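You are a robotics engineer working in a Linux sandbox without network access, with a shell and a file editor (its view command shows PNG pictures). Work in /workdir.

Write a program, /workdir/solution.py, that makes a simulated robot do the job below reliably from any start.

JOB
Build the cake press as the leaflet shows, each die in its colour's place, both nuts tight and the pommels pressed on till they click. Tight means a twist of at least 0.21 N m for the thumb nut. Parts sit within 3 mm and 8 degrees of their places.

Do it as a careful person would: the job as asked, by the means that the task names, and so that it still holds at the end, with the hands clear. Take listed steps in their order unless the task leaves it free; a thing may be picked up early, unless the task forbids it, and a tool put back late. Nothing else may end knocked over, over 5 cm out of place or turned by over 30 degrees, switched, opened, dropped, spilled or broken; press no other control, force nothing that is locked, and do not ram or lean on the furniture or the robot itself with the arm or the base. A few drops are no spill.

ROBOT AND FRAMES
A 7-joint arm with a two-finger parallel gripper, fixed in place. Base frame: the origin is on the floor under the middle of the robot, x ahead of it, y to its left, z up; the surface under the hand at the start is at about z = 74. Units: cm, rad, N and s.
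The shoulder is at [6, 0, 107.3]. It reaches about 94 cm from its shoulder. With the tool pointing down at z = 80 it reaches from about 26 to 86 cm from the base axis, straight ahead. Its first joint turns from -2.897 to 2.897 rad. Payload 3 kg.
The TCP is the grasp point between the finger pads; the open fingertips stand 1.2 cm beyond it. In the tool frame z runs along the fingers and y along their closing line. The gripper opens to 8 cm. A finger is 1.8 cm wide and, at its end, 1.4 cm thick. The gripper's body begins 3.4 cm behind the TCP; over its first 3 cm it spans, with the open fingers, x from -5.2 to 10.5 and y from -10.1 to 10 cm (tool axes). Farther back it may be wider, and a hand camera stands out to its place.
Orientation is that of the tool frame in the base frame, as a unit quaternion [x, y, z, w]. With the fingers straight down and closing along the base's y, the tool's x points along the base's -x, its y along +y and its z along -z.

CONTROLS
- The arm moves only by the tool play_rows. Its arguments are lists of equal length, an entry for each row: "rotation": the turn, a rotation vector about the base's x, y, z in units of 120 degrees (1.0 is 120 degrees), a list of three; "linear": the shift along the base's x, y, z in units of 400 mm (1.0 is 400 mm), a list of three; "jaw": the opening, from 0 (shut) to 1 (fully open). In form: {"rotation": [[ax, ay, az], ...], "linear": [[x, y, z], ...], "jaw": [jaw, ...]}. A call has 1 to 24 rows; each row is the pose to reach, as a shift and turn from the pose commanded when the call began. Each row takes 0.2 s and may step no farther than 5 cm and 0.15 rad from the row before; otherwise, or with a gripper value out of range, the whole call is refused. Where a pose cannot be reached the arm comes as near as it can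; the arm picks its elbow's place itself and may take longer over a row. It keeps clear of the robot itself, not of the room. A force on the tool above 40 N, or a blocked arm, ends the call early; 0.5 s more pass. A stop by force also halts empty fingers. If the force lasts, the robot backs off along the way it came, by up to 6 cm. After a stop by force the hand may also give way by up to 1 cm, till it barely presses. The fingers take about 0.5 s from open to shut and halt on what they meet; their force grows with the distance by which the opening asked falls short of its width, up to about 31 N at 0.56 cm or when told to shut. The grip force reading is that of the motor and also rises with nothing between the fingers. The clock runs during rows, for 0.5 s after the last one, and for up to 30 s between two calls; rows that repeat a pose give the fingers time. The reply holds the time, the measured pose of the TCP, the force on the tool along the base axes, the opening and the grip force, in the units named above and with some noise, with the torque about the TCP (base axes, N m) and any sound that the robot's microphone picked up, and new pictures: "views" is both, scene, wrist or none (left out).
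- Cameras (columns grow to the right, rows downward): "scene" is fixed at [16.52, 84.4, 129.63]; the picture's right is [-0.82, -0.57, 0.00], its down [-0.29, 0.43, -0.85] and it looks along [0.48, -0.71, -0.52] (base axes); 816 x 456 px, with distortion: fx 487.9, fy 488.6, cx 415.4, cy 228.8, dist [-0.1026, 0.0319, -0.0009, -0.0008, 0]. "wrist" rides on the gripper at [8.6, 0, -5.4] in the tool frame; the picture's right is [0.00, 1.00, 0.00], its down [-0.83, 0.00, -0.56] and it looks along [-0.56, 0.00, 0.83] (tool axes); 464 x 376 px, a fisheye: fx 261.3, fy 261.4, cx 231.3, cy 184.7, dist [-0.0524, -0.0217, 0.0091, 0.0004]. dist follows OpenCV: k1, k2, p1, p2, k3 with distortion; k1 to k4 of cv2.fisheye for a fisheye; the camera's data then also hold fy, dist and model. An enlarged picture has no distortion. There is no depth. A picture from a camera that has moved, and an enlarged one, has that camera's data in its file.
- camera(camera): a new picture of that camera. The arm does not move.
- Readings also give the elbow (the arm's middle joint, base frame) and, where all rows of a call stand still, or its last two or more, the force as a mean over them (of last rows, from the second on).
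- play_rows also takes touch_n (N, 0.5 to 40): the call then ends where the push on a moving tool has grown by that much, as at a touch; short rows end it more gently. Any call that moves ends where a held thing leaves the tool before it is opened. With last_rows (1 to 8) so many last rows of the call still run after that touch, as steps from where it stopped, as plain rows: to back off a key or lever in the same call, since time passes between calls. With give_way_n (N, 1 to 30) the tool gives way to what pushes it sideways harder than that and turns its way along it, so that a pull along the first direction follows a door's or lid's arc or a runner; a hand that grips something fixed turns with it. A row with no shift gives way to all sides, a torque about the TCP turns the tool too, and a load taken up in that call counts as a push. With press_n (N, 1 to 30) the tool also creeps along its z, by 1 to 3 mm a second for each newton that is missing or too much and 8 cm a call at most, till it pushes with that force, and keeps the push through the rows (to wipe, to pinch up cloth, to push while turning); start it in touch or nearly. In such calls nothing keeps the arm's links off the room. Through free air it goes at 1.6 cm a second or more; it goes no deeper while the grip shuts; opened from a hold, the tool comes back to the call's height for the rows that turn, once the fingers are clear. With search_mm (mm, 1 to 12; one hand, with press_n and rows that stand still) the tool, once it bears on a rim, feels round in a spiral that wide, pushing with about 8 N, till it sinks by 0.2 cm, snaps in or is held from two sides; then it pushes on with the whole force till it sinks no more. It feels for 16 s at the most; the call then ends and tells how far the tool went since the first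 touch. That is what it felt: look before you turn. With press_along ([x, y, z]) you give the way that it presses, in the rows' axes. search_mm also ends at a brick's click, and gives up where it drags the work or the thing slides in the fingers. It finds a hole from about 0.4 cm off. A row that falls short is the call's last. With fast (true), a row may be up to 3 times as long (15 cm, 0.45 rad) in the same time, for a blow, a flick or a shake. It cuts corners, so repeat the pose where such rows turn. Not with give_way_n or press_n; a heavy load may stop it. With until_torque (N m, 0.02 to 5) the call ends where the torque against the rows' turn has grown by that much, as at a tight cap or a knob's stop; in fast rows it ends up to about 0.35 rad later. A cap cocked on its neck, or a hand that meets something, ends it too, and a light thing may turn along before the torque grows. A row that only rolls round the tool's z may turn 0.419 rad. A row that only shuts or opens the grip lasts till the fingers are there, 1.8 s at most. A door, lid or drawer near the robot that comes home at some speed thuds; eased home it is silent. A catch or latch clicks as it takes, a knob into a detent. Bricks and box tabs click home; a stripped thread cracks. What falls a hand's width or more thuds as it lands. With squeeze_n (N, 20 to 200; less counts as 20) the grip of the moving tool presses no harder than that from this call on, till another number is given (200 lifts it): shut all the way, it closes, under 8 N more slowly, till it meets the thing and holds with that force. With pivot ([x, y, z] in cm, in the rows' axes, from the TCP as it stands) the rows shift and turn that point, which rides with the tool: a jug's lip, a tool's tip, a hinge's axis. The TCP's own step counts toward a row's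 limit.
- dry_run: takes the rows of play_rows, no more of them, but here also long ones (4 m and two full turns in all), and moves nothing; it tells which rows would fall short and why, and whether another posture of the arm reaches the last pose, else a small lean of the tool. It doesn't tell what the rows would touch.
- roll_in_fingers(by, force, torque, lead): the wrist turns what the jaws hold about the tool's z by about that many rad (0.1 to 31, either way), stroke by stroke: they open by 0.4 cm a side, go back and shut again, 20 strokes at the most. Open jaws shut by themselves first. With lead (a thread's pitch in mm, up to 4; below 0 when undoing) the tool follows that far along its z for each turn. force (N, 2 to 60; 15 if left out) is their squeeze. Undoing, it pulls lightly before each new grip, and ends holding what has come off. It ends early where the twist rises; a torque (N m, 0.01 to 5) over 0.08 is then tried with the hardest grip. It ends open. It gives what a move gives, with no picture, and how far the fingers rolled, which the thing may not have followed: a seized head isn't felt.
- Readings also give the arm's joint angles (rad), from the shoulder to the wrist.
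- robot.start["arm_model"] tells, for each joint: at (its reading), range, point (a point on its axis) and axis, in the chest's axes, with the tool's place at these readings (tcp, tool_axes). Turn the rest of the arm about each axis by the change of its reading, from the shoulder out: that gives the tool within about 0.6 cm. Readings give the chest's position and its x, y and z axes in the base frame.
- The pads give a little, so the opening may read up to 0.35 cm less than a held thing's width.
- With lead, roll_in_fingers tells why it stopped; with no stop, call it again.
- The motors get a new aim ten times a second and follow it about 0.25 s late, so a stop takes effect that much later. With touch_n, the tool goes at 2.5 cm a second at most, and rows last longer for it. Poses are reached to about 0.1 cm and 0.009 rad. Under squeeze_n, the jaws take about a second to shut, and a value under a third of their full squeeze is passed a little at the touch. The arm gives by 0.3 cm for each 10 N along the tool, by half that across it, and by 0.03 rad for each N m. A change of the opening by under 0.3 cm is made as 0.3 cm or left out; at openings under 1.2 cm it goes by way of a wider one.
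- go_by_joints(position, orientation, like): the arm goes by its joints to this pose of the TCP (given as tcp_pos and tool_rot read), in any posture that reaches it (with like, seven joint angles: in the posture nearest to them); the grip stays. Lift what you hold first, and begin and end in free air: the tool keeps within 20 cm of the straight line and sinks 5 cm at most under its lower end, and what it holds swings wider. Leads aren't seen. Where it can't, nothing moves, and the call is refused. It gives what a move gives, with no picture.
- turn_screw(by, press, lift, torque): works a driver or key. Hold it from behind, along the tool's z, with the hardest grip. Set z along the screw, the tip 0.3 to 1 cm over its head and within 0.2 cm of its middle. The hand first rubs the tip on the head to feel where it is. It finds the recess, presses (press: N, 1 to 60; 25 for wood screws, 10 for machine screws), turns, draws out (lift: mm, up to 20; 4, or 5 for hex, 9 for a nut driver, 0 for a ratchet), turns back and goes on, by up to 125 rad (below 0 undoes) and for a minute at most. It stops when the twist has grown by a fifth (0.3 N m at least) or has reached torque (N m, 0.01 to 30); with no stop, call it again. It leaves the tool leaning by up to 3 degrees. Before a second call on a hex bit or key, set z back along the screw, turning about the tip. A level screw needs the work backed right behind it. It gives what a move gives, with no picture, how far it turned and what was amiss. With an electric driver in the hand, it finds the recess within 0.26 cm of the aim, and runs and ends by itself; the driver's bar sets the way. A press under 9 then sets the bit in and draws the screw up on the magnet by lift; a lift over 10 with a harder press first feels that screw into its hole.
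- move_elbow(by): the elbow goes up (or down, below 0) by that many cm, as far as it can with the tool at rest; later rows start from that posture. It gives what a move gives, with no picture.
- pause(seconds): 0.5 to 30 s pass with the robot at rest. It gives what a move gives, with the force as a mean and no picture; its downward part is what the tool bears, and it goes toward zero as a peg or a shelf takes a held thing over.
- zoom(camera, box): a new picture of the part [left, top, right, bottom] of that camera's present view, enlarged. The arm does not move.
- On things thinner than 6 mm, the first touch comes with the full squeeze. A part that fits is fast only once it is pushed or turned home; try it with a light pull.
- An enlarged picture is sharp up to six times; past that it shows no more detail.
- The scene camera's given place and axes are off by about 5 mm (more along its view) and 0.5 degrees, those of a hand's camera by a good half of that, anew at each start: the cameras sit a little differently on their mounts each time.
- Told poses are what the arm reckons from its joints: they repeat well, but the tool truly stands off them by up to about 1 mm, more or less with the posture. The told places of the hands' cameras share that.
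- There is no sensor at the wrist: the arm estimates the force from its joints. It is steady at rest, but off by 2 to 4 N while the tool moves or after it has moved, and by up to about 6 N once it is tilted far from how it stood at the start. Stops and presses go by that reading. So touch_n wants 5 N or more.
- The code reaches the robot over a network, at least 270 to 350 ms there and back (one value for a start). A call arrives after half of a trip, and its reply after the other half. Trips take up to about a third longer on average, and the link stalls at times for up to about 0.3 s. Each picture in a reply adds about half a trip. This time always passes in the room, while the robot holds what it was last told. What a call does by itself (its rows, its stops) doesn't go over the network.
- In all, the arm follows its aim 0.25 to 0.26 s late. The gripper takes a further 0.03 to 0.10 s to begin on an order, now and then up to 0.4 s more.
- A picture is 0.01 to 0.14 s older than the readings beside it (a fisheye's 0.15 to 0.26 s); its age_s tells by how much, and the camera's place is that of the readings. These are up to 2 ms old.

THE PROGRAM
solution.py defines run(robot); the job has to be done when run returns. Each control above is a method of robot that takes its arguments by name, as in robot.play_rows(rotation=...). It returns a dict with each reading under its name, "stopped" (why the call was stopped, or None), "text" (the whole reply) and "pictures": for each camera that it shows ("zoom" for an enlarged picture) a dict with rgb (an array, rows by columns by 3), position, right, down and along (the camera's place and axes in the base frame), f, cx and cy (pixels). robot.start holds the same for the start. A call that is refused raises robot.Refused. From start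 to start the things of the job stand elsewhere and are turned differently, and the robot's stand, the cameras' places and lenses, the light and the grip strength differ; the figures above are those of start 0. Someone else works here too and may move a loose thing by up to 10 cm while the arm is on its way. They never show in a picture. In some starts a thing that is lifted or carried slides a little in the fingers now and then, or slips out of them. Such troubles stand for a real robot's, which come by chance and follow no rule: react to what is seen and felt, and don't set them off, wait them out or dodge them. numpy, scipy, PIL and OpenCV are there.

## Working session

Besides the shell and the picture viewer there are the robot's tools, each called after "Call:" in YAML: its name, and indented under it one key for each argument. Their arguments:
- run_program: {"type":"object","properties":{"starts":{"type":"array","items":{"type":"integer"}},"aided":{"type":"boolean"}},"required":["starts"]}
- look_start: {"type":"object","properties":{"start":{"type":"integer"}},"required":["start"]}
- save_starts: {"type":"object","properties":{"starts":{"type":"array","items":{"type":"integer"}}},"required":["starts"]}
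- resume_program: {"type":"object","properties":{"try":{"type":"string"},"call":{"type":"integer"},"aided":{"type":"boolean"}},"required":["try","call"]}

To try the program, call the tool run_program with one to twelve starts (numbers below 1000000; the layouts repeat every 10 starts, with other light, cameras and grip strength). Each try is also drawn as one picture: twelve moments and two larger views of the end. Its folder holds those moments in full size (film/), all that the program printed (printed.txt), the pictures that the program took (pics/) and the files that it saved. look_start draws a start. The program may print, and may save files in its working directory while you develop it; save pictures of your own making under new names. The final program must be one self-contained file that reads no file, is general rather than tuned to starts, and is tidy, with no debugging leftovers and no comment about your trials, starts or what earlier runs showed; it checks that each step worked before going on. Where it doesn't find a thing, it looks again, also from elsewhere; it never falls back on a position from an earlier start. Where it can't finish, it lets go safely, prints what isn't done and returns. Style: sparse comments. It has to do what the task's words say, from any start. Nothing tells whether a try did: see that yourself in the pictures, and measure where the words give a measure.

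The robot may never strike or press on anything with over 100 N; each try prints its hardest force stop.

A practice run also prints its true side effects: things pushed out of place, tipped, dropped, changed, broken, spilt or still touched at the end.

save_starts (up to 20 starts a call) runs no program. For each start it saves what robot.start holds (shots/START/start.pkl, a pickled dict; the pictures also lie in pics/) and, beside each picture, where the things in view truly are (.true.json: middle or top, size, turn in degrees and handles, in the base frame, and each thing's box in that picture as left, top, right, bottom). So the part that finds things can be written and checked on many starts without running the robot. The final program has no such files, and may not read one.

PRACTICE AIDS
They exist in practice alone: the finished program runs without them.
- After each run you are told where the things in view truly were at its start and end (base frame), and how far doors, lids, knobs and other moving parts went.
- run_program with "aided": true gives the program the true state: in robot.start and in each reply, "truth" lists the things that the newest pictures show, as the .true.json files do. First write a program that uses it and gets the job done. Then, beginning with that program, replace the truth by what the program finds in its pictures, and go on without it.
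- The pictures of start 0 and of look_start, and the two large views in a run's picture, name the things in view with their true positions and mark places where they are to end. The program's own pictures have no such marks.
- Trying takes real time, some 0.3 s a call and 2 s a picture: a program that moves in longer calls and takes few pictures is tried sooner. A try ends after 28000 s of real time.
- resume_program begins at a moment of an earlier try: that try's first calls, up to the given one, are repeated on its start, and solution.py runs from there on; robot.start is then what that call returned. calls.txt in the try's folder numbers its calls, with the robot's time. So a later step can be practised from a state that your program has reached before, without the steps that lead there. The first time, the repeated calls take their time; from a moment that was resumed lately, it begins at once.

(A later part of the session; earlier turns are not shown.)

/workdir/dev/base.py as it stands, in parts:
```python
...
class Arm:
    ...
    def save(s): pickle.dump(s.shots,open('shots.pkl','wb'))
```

```bash
cd /workdir && python - <<'E'
from PIL import Image
import glob
for s in range(50,60):
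    im=Image.open(f'runs/044_start{s}/film.png'); f=sorted(glob.glob(f'runs/044_start{s}/film/*.png'))
    print(s, im.size, Image.open(f[-1]).size, [x.split('/')[-1] for x in f])
E
ls runs/044_start50/pics | tail -20; grep -n "roll_in" runs/044_start5*/calls.txt | cut -c1-260 | head -20; grep -n "def run" -A45 solution.py | head -120
```

```text
50 (1280, 1000) (640, 400) ['00_0s.png', '01_38s.png', '02_85s.png', '03_126s.png', '04_181s.png', '05_288s.png', '06_396s.png', '07_618s.png', '08_723s.png', '09_937s.png', '10_1230s.png', '11_1383s.png']
51 (1280, 1000) (640, 400) ['00_0s.png', '01_40s.png', '02_78s.png', '03_131s.png', '04_189s.png', '05_270s.png', '06_374s.png', '07_514s.png', '08_672s.png', '09_917s.png', '10_1140s.png', '11_1288s.png']
52 (1280, 1000) (640, 400) ['00_0s.png', '01_38s.png', '02_86s.png', '03_132s.png', '04_192s.png', '05_297s.png', '06_411s.png', '07_629s.png', '08_744s.png', '09_925s.png', '10_1203s.png', '11_1366s.png']
53 (1280, 1000) (640, 400) ['00_0s.png', '01_39s.png', '02_81s.png', '03_133s.png', '04_193s.png', '05_273s.png', '06_383s.png', '07_535s.png', '08_699s.png', '09_916s.png', '10_1139s.png', '11_1303s.png']
54 (1280, 1000) (640, 400) ['00_0s.png', '01_39s.png', '02_87s.png', '03_140s.png', '04_231s.png', '05_332s.png', '06_523s.png', '07_720s.png', '08_887s.png', '09_1101s.png', '10_1471s.png', '11_1634s.png']
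55 (1280, 1000) (640, 400) ['00_0s.png', '01_40s.png', '02_88s.png', '03_128s.png', '04_204s.png', '05_288s.png', '06_445s.png', '07_618s.png', '08_764s.png', '09_929s.png', '10_1223s.png', '11_1406s.png']
56 (1280, 1000) (640, 400) ['00_0s.png', '01_54s.png', '02_89s.png', '03_150s.png', '04_237s.png', '05_382s.png', '06_526s.png', '07_728s.png', '08_899s.png', '09_1114s.png', '10_1327s.png', '11_1600s.png']
57 (1280, 1000) (640, 400) ['00_0s.png', '01_42s.png', '02_87s.png', '03_128s.png', '04_191s.png', '05_267s.png', '06_416s.png', '07_573s.png', '08_712s.png', '09_865s.png', '10_1175s.png', '11_1374s.png']
58 (1280, 1000) (640, 400) ['00_0s.png', '01_40s.png', '02_90s.png', '03_137s.png', '04_198s.png', '05_318s.png', '06_447s.png', '07_687s.png', '08_810s.png', '09_1004s.png', '10_1282s.png', '11_1452s.png']
59 (1280, 1000) (640, 400) ['00_0s.png', '01_40s.png', '02_86s.png', '03_126s.png', '04_207s.png', '05_295s.png', '06_457s.png', '07_632s.png', '08_781s.png', '09_944s.png', '10_1223s.png', '11_1385s.png']
556_zoom.json
556_zoom.png
559_zoom.json
559_zoom.png
564_zoom.json
564_zoom.png
566_zoom.json
566_zoom.png
574_zoom.json
574_zoom.png
576_zoom.json
576_zoom.png
579_zoom.json
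579_zoom.png
584_zoom.json
584_zoom.png
586_zoom.json
586_zoom.png
595_zoom.json
595_zoom.png
runs/044_start50/calls.txt:410:410 869.6 s roll_in_fingers
runs/044_start50/calls.txt:415:415 936.5 s roll_in_fingers
runs/044_start50/calls.txt:420:420 986.6 s roll_in_fingers
runs/044_start50/calls.txt:446:446 1098.5 s roll_in_fingers
runs/044_start50/calls.txt:451:451 1166.5 s roll_in_fingers
runs/044_start50/calls.txt:456:456 1215.6 s roll_in_fingers
runs/044_start51/calls.txt:383:383 805.3 s roll_in_fingers
runs/044_start51/calls.txt:388:388 870.9 s roll_in_fingers
runs/044_start51/calls.txt:393:393 909.8 s roll_in_fingers
runs/044_start51/calls.txt:418:418 1016.0 s roll_in_fingers
runs/044_start51/calls.txt:423:423 1081.4 s roll_in_fingers
runs/044_start51/calls.txt:428:428 1129.3 s roll_in_fingers
runs/044_start52/calls.txt:461:461 924.7 s roll_in_fingers
runs/044_start52/calls.txt:466:466 991.3 s roll_in_fingers
runs/044_start52/calls.txt:471:471 1031.0 s roll_in_fingers
runs/044_start52/calls.txt:495:495 1136.6 s roll_in_fingers
runs/044_start52/calls.txt:500:500 1203.2 s roll_in_fingers
runs/044_start52/calls.txt:505:505 1241.3 s roll_in_fingers
runs/044_start53/calls.txt:414:414 848.4 s roll_in_fingers
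runs/044_start53/calls.txt:419:419 915.8 s roll_in_fingers
1920:def run(robot):
1921-    builder = Builder(robot)
1922-    try:
1923-        builder.build()
1924-        print('The press is built.')
1925-    except Trouble as trouble:
1926-        print(f'Stopped, as {trouble}. Not fitted: {", ".join(step.kind.name for step in builder.steps)}.')
1927-    finally:
1928-        builder.withdraw()
```

View /workdir/runs/044_start50/film.png

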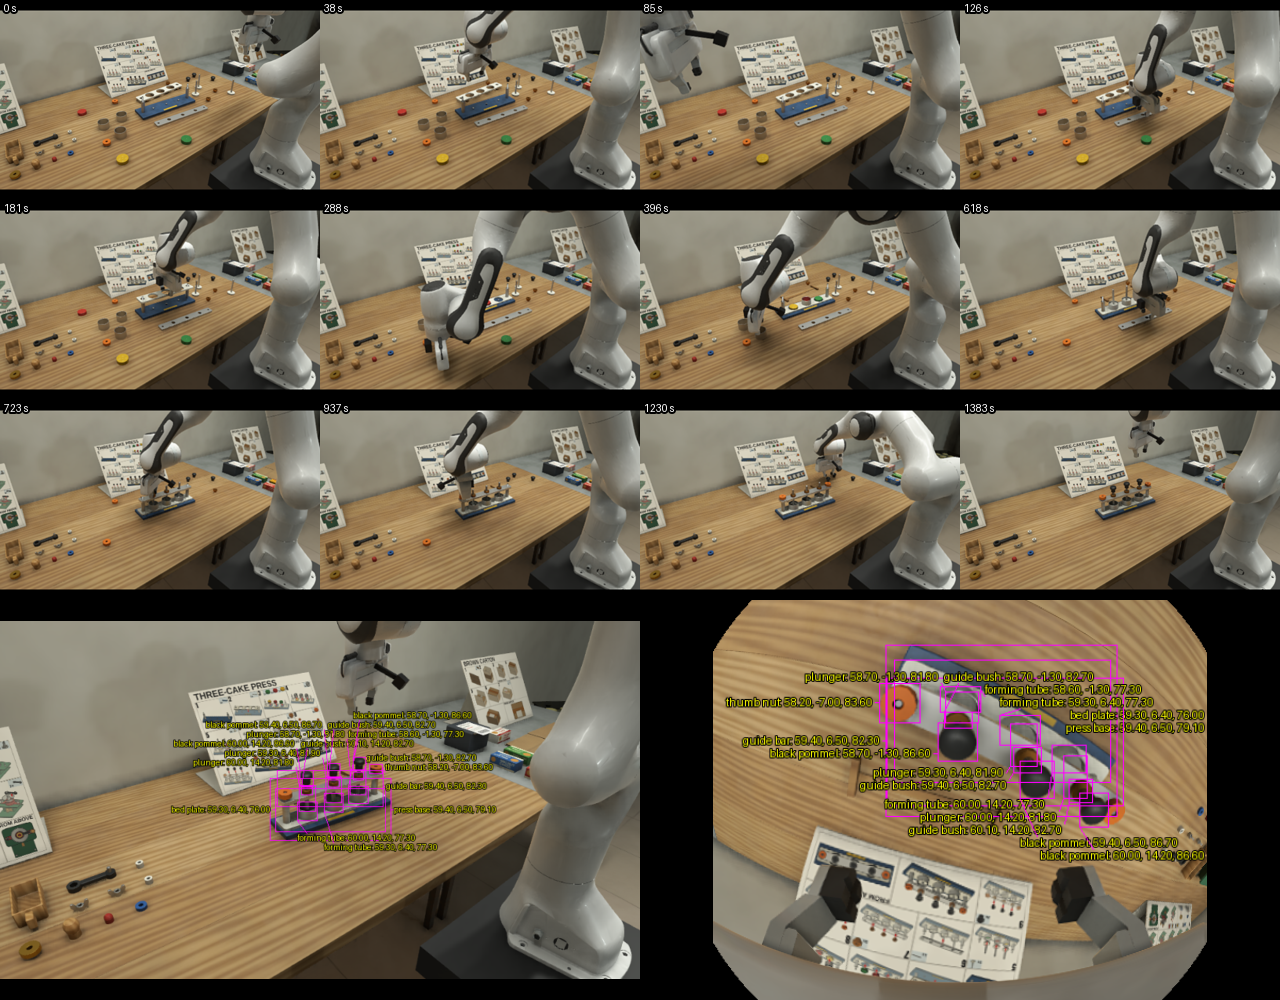

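```bash
cd /workdir && cat runs/044_start50/pics/595_zoom.json | head -c 900; echo; python - <<'E'
from PIL import Image, ImageDraw
import glob, json, numpy as np, cv2
ends=[]; dies=[]
for s in range(50,60):
    f=sorted(glob.glob(f'runs/044_start{s}/film/*.png'))[-1]
    im=np.array(Image.open(f).convert('RGB'))
    ends.append(Image.fromarray(im))
    best=None
    for p in sorted(glob.glob(f'runs/044_start{s}/pics/*_zoom.png')):
        a=cv2.resize(cv2.imread(p),None,fx=.5,fy=.5,interpolation=cv2.INTER_AREA)
        h=cv2.cvtColor(a,cv2.COLOR_BGR2HSV).astype(int)
        H,S,V=h[...,0],h[...,1],h[...,2]
        red=(((H<6)|(H>172))&(S>130)&(V>60)).sum(); grn=((H>50)&(H<90)&(S>100)&(V>40)).sum(); yel=((H>20)&(H<34)&(S>170)&(V>90)).sum(); blu=((H>98)&(H<120)&(S>80)).sum()
        sc=min(red,grn,yel,blu)
        if best is None or sc>best[0]: best=(sc,p)
    print(s,best); dies.append(Image.open(best[1]).convert('RGB'))
def sheet(ims,w,h,name,cols):
    rows=-(-len(ims)//cols); o=Image.new('RGB',(w*cols,h*rows))
    for i,im in enumerate(ims):
        im=im.copy(); im.thumbnail((w,h)); ImageDraw.Draw(im).text((4,4),str(50+i),fill=(255,0,255)); o.paste(im,(i%cols*w,i//cols*h))
    o.save(name)
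sheet(dies,460,380,'/tmp/check_dies.png',4)
sheet(ends,640,400,'/tmp/check_ends.png',3)
E
```

```text
{"position": [50.92, -4.49, 95.41], "right": [-0.3742, 0.9273, 0.0036], "down": [0.7692, 0.3083, 0.5598], "along": [0.518, 0.2123, -0.8286], "f": 1012.4, "cx": 253.6, "cy": -23.6, "age_s": 0.237}
50 (np.int64(270), 'runs/044_start50/pics/085_zoom.png')
51 (np.int64(327), 'runs/044_start51/pics/260_zoom.png')
52 (np.int64(316), 'runs/044_start52/pics/080_zoom.png')
53 (np.int64(1975), 'runs/044_start53/pics/217_zoom.png')
54 (np.int64(253), 'runs/044_start54/pics/086_zoom.png')
55 (np.int64(362), 'runs/044_start55/pics/333_zoom.png')
56 (np.int64(425), 'runs/044_start56/pics/398_zoom.png')
57 (np.int64(207), 'runs/044_start57/pics/272_zoom.png')
58 (np.int64(394), 'runs/044_start58/pics/360_zoom.png')
59 (np.int64(230), 'runs/044_start59/pics/337_zoom.png')
```

View /tmp/check_dies.png

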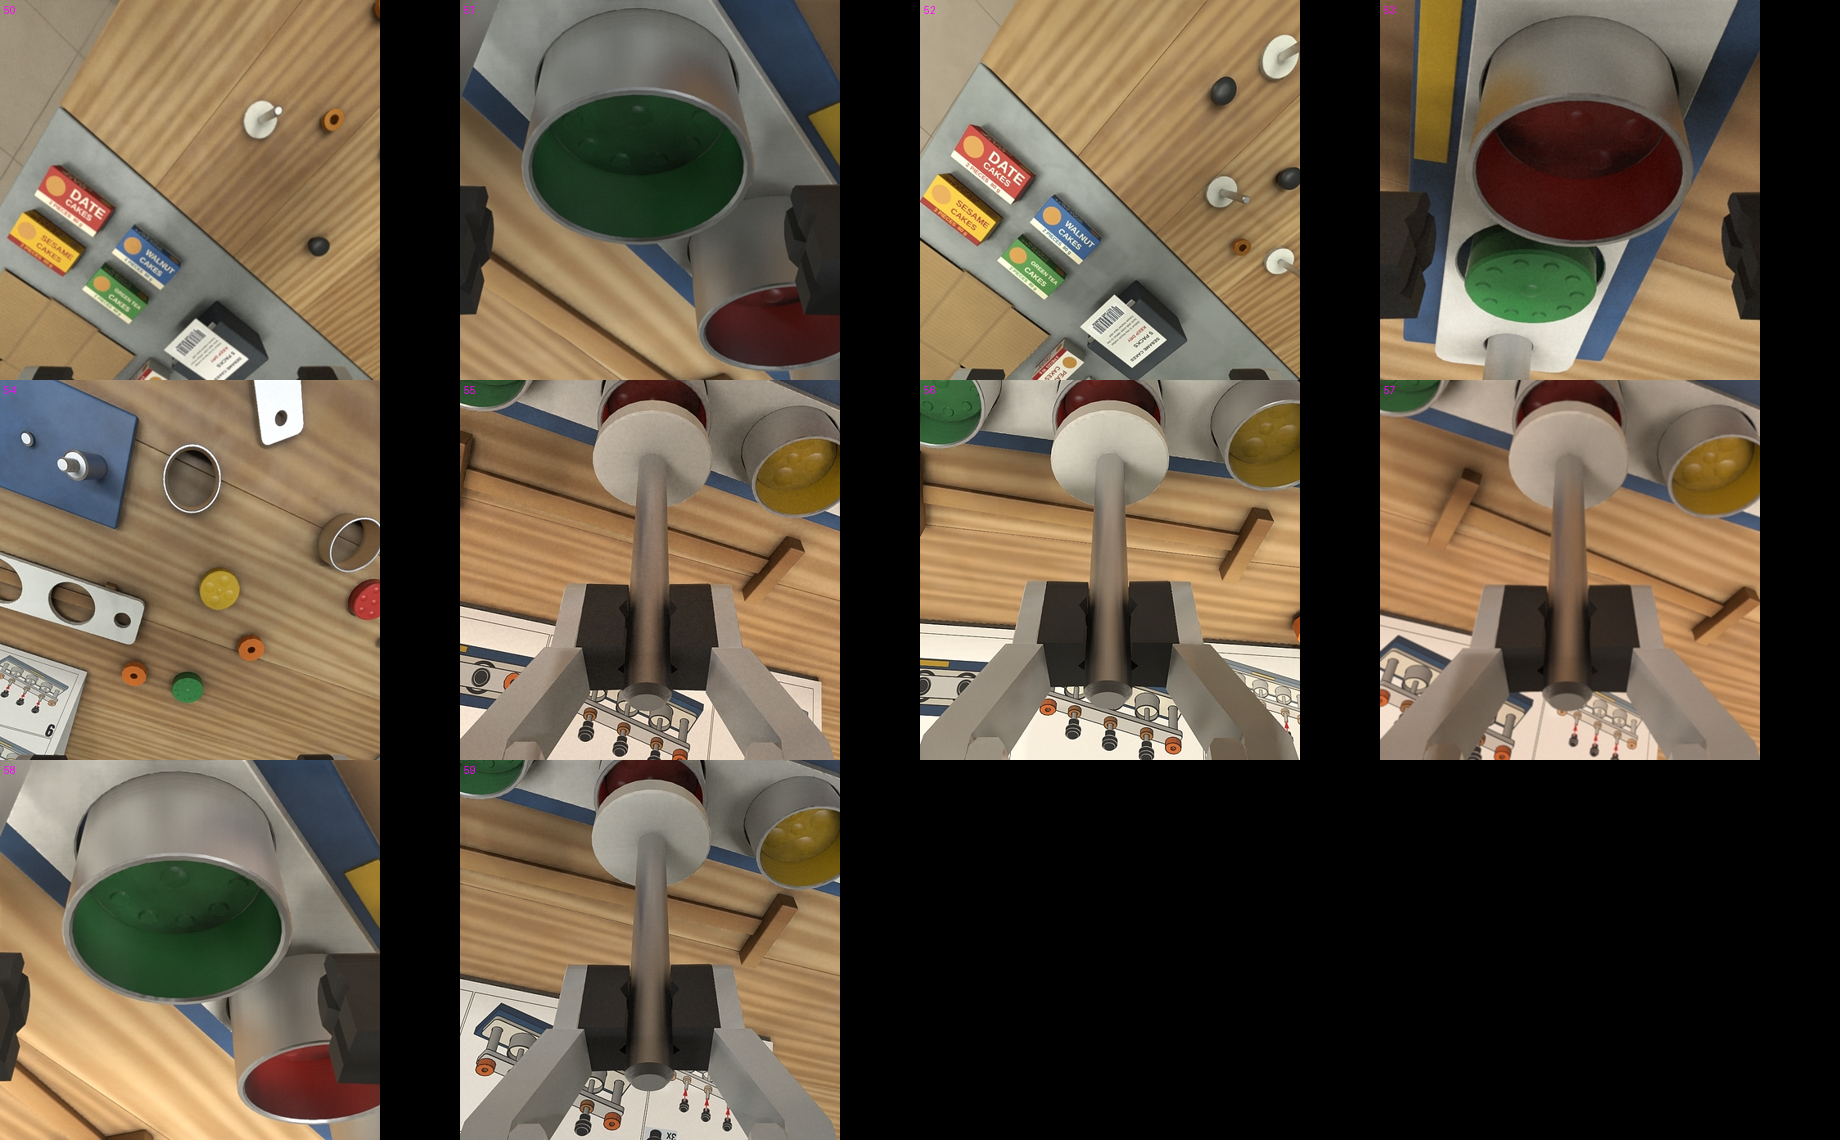

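View /tmp/check_ends.png

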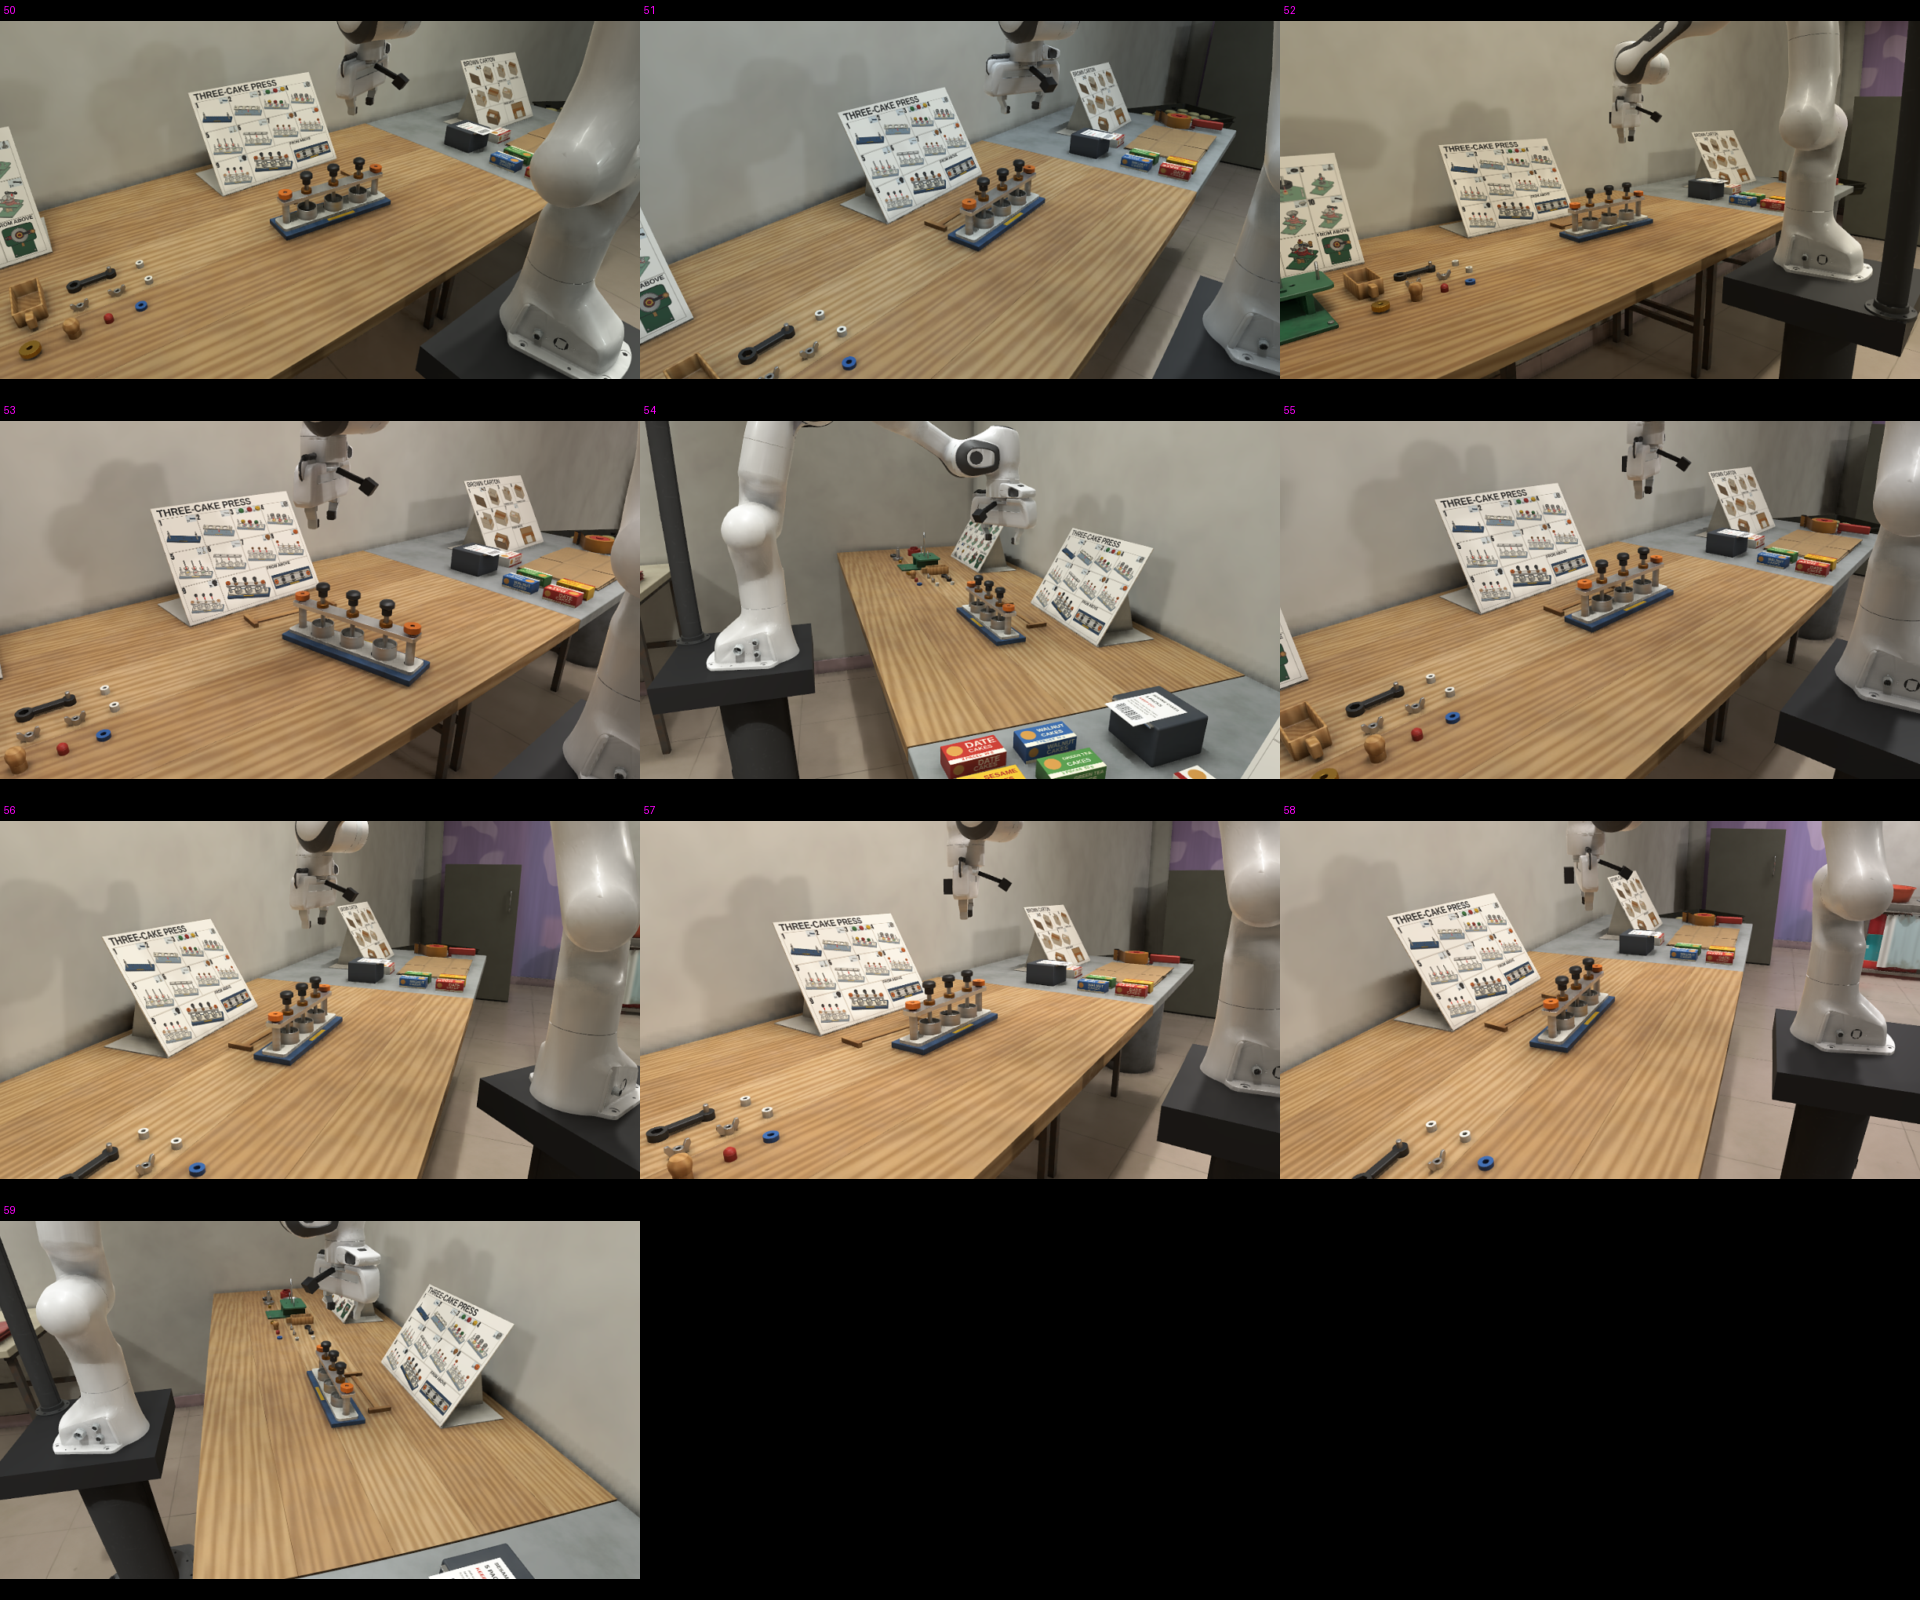

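```bash
cd /workdir && grep -n "YELLOW\|GREEN" solution.py; python - <<'E'
from PIL import Image, ImageDraw
import glob, json, numpy as np, cv2
dies=[]
for s in range(50,60):
    best=None
    ps=sorted(glob.glob(f'runs/044_start{s}/pics/*_zoom.png'))
    for p in ps[len(ps)*2//5:]:
        a=cv2.resize(cv2.imread(p),None,fx=.5,fy=.5,interpolation=cv2.INTER_AREA)
        h=cv2.cvtColor(a,cv2.COLOR_BGR2HSV).astype(int)
        H,S,V=h[...,0],h[...,1],h[...,2]
        red=(((H<6)|(H>172))&(S>130)&(V>30)).sum(); grn=((H>50)&(H<90)&(S>100)&(V>40)).sum(); yel=((H>18)&(H<34)&(S>190)&(V>70)).sum()
        sc=min(red,grn,yel)
        if best is None or sc>best[0]: best=(sc,p)
    print(s,best); dies.append(Image.open(best[1]).convert('RGB'))
w,h=380,380
o=Image.new('RGB',(w*5,h*2+420))
for i,im in enumerate(dies):
    im=im.copy(); im.thumbnail((w,h)); ImageDraw.Draw(im).text((4,4),str(50+i),fill=(255,0,255)); o.paste(im,(i%5*w,i//5*h))
boxes={50:(185,65,340,200),53:(148,85,325,230),55:(152,78,315,215),57:(132,108,290,238)}
for i,(s,b) in enumerate(boxes.items()):
    f=sorted(glob.glob(f'runs/044_start{s}/film/*.png'))[-1]
    im=Image.open(f).convert('RGB').crop(b).resize((470,410),Image.LANCZOS); ImageDraw.Draw(im).text((4,4),str(s),fill=(255,0,255)); o.paste(im,(i*475,2*h+5))
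o.save('/tmp/check_dies2.png')
E
```

```text
282:YELLOW = die('yellow', ((-0.3, 0.2), (0.17, 9), ANY))
284:GREEN = die('green', ((-9, -0.38), (-0.2, 9), ANY))
291:ROUND = (YELLOW, RED, GREEN, TUBES, PLUNGERS, BUSHES, NUTS, POMMELS)
1662:              for kind, x in zip((RED, YELLOW, GREEN), stations)),
50 (np.int64(189), 'runs/044_start50/pics/203_zoom.png')
51 (np.int64(617), 'runs/044_start51/pics/273_zoom.png')
52 (np.int64(147), 'runs/044_start52/pics/271_zoom.png')
53 (np.int64(1115), 'runs/044_start53/pics/217_zoom.png')
54 (np.int64(535), 'runs/044_start54/pics/395_zoom.png')
55 (np.int64(444), 'runs/044_start55/pics/333_zoom.png')
56 (np.int64(717), 'runs/044_start56/pics/398_zoom.png')
57 (np.int64(548), 'runs/044_start57/pics/272_zoom.png')
58 (np.int64(188), 'runs/044_start58/pics/373_zoom.png')
59 (np.int64(656), 'runs/044_start59/pics/337_zoom.png')
```

View /tmp/check_dies2.png

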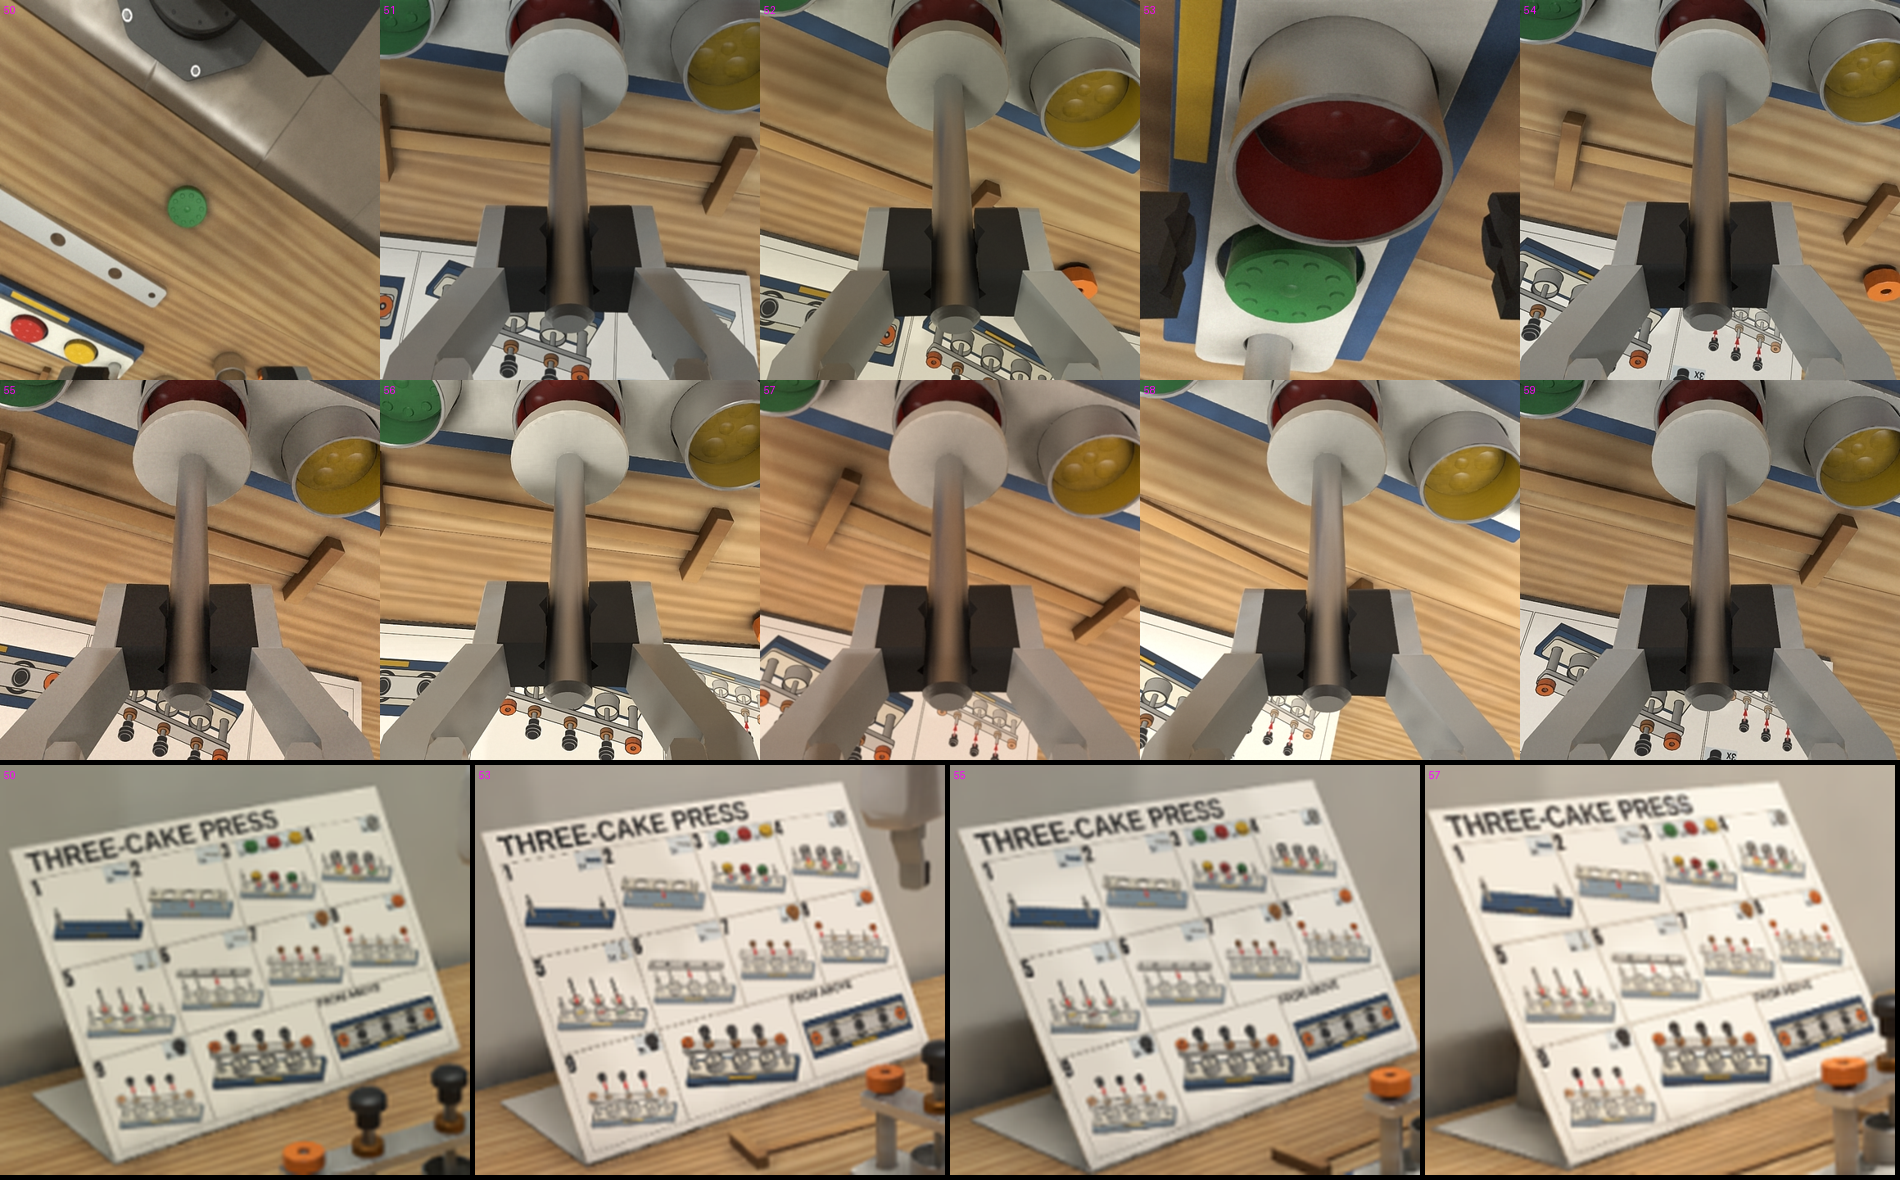

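```bash
cd /workdir && sed -n 1645,1685p solution.py
```

```text
    seat: float
    rims: tuple             # heights at which it has to enter something, the first one first
    top: object             # what shows of it when it sits
    target: object = None   # what shows of its seat
    target_at: float = 0.0
    tap: float = 0.0        # the opening at which the fingertips can press on it

    @property
    def entry(self):
        return self.rims[0]


def leaflet():
    stations, stem_top = (0, -PITCH, PITCH), RED.height + PLUNGERS.height
    bar_top = SHOULDER + BAR.height
    return [Step(PLATE, 0, 0, (STUD_TOP, SHOULDER), PLATE.shape),
            *(Step(kind, x, 0, (PLATE.height, PEG.height), DIE_TOP)
              for kind, x in zip((RED, YELLOW, GREEN), stations)),
            *(Step(TUBES, x, 0, (RED.height, PLATE.height), TUBE_TOP, DIE_TOP, tap=3.4) for x in stations),
            *(Step(PLUNGERS, x, RED.height, (TUBES.height,), STEM_TOP, TUBE_TOP) for x in stations),
            Step(BAR, 0, SHOULDER, (stem_top, STUD_TOP), BAR.shape),
            *(Step(BUSHES, x, bar_top - 1.04, (stem_top, bar_top), FLANGE, STEM_TOP, RED.height, tap=1.4)
              for x in stations),
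            *(Step(NUTS, x, bar_top, (STUD_TOP,), NUT, STUD) for x in (-SPAN, SPAN)),
            *(Step(POMMELS, x, stem_top - 1.2, (stem_top,), POMMEL, STEM_TOP, RED.height) for x in stations)]


class Builder(Handler):
    """Puts the press together."""
    TWIST, LEAD, TRIES = 0.32, 1.25, 14

    def __init__(self, robot):
        super().__init__(robot)
        self.steps, self.mislaid, self.doubt_base = leaflet(), None, False

    def seat_of(self, step):
        return self.base.pose @ Pose(np.array([step.along, 0, step.seat]))

    def press_before(self, kind):
        """The press as it will stand when the last part of this kind is fetched."""
        steps = leaflet()
```

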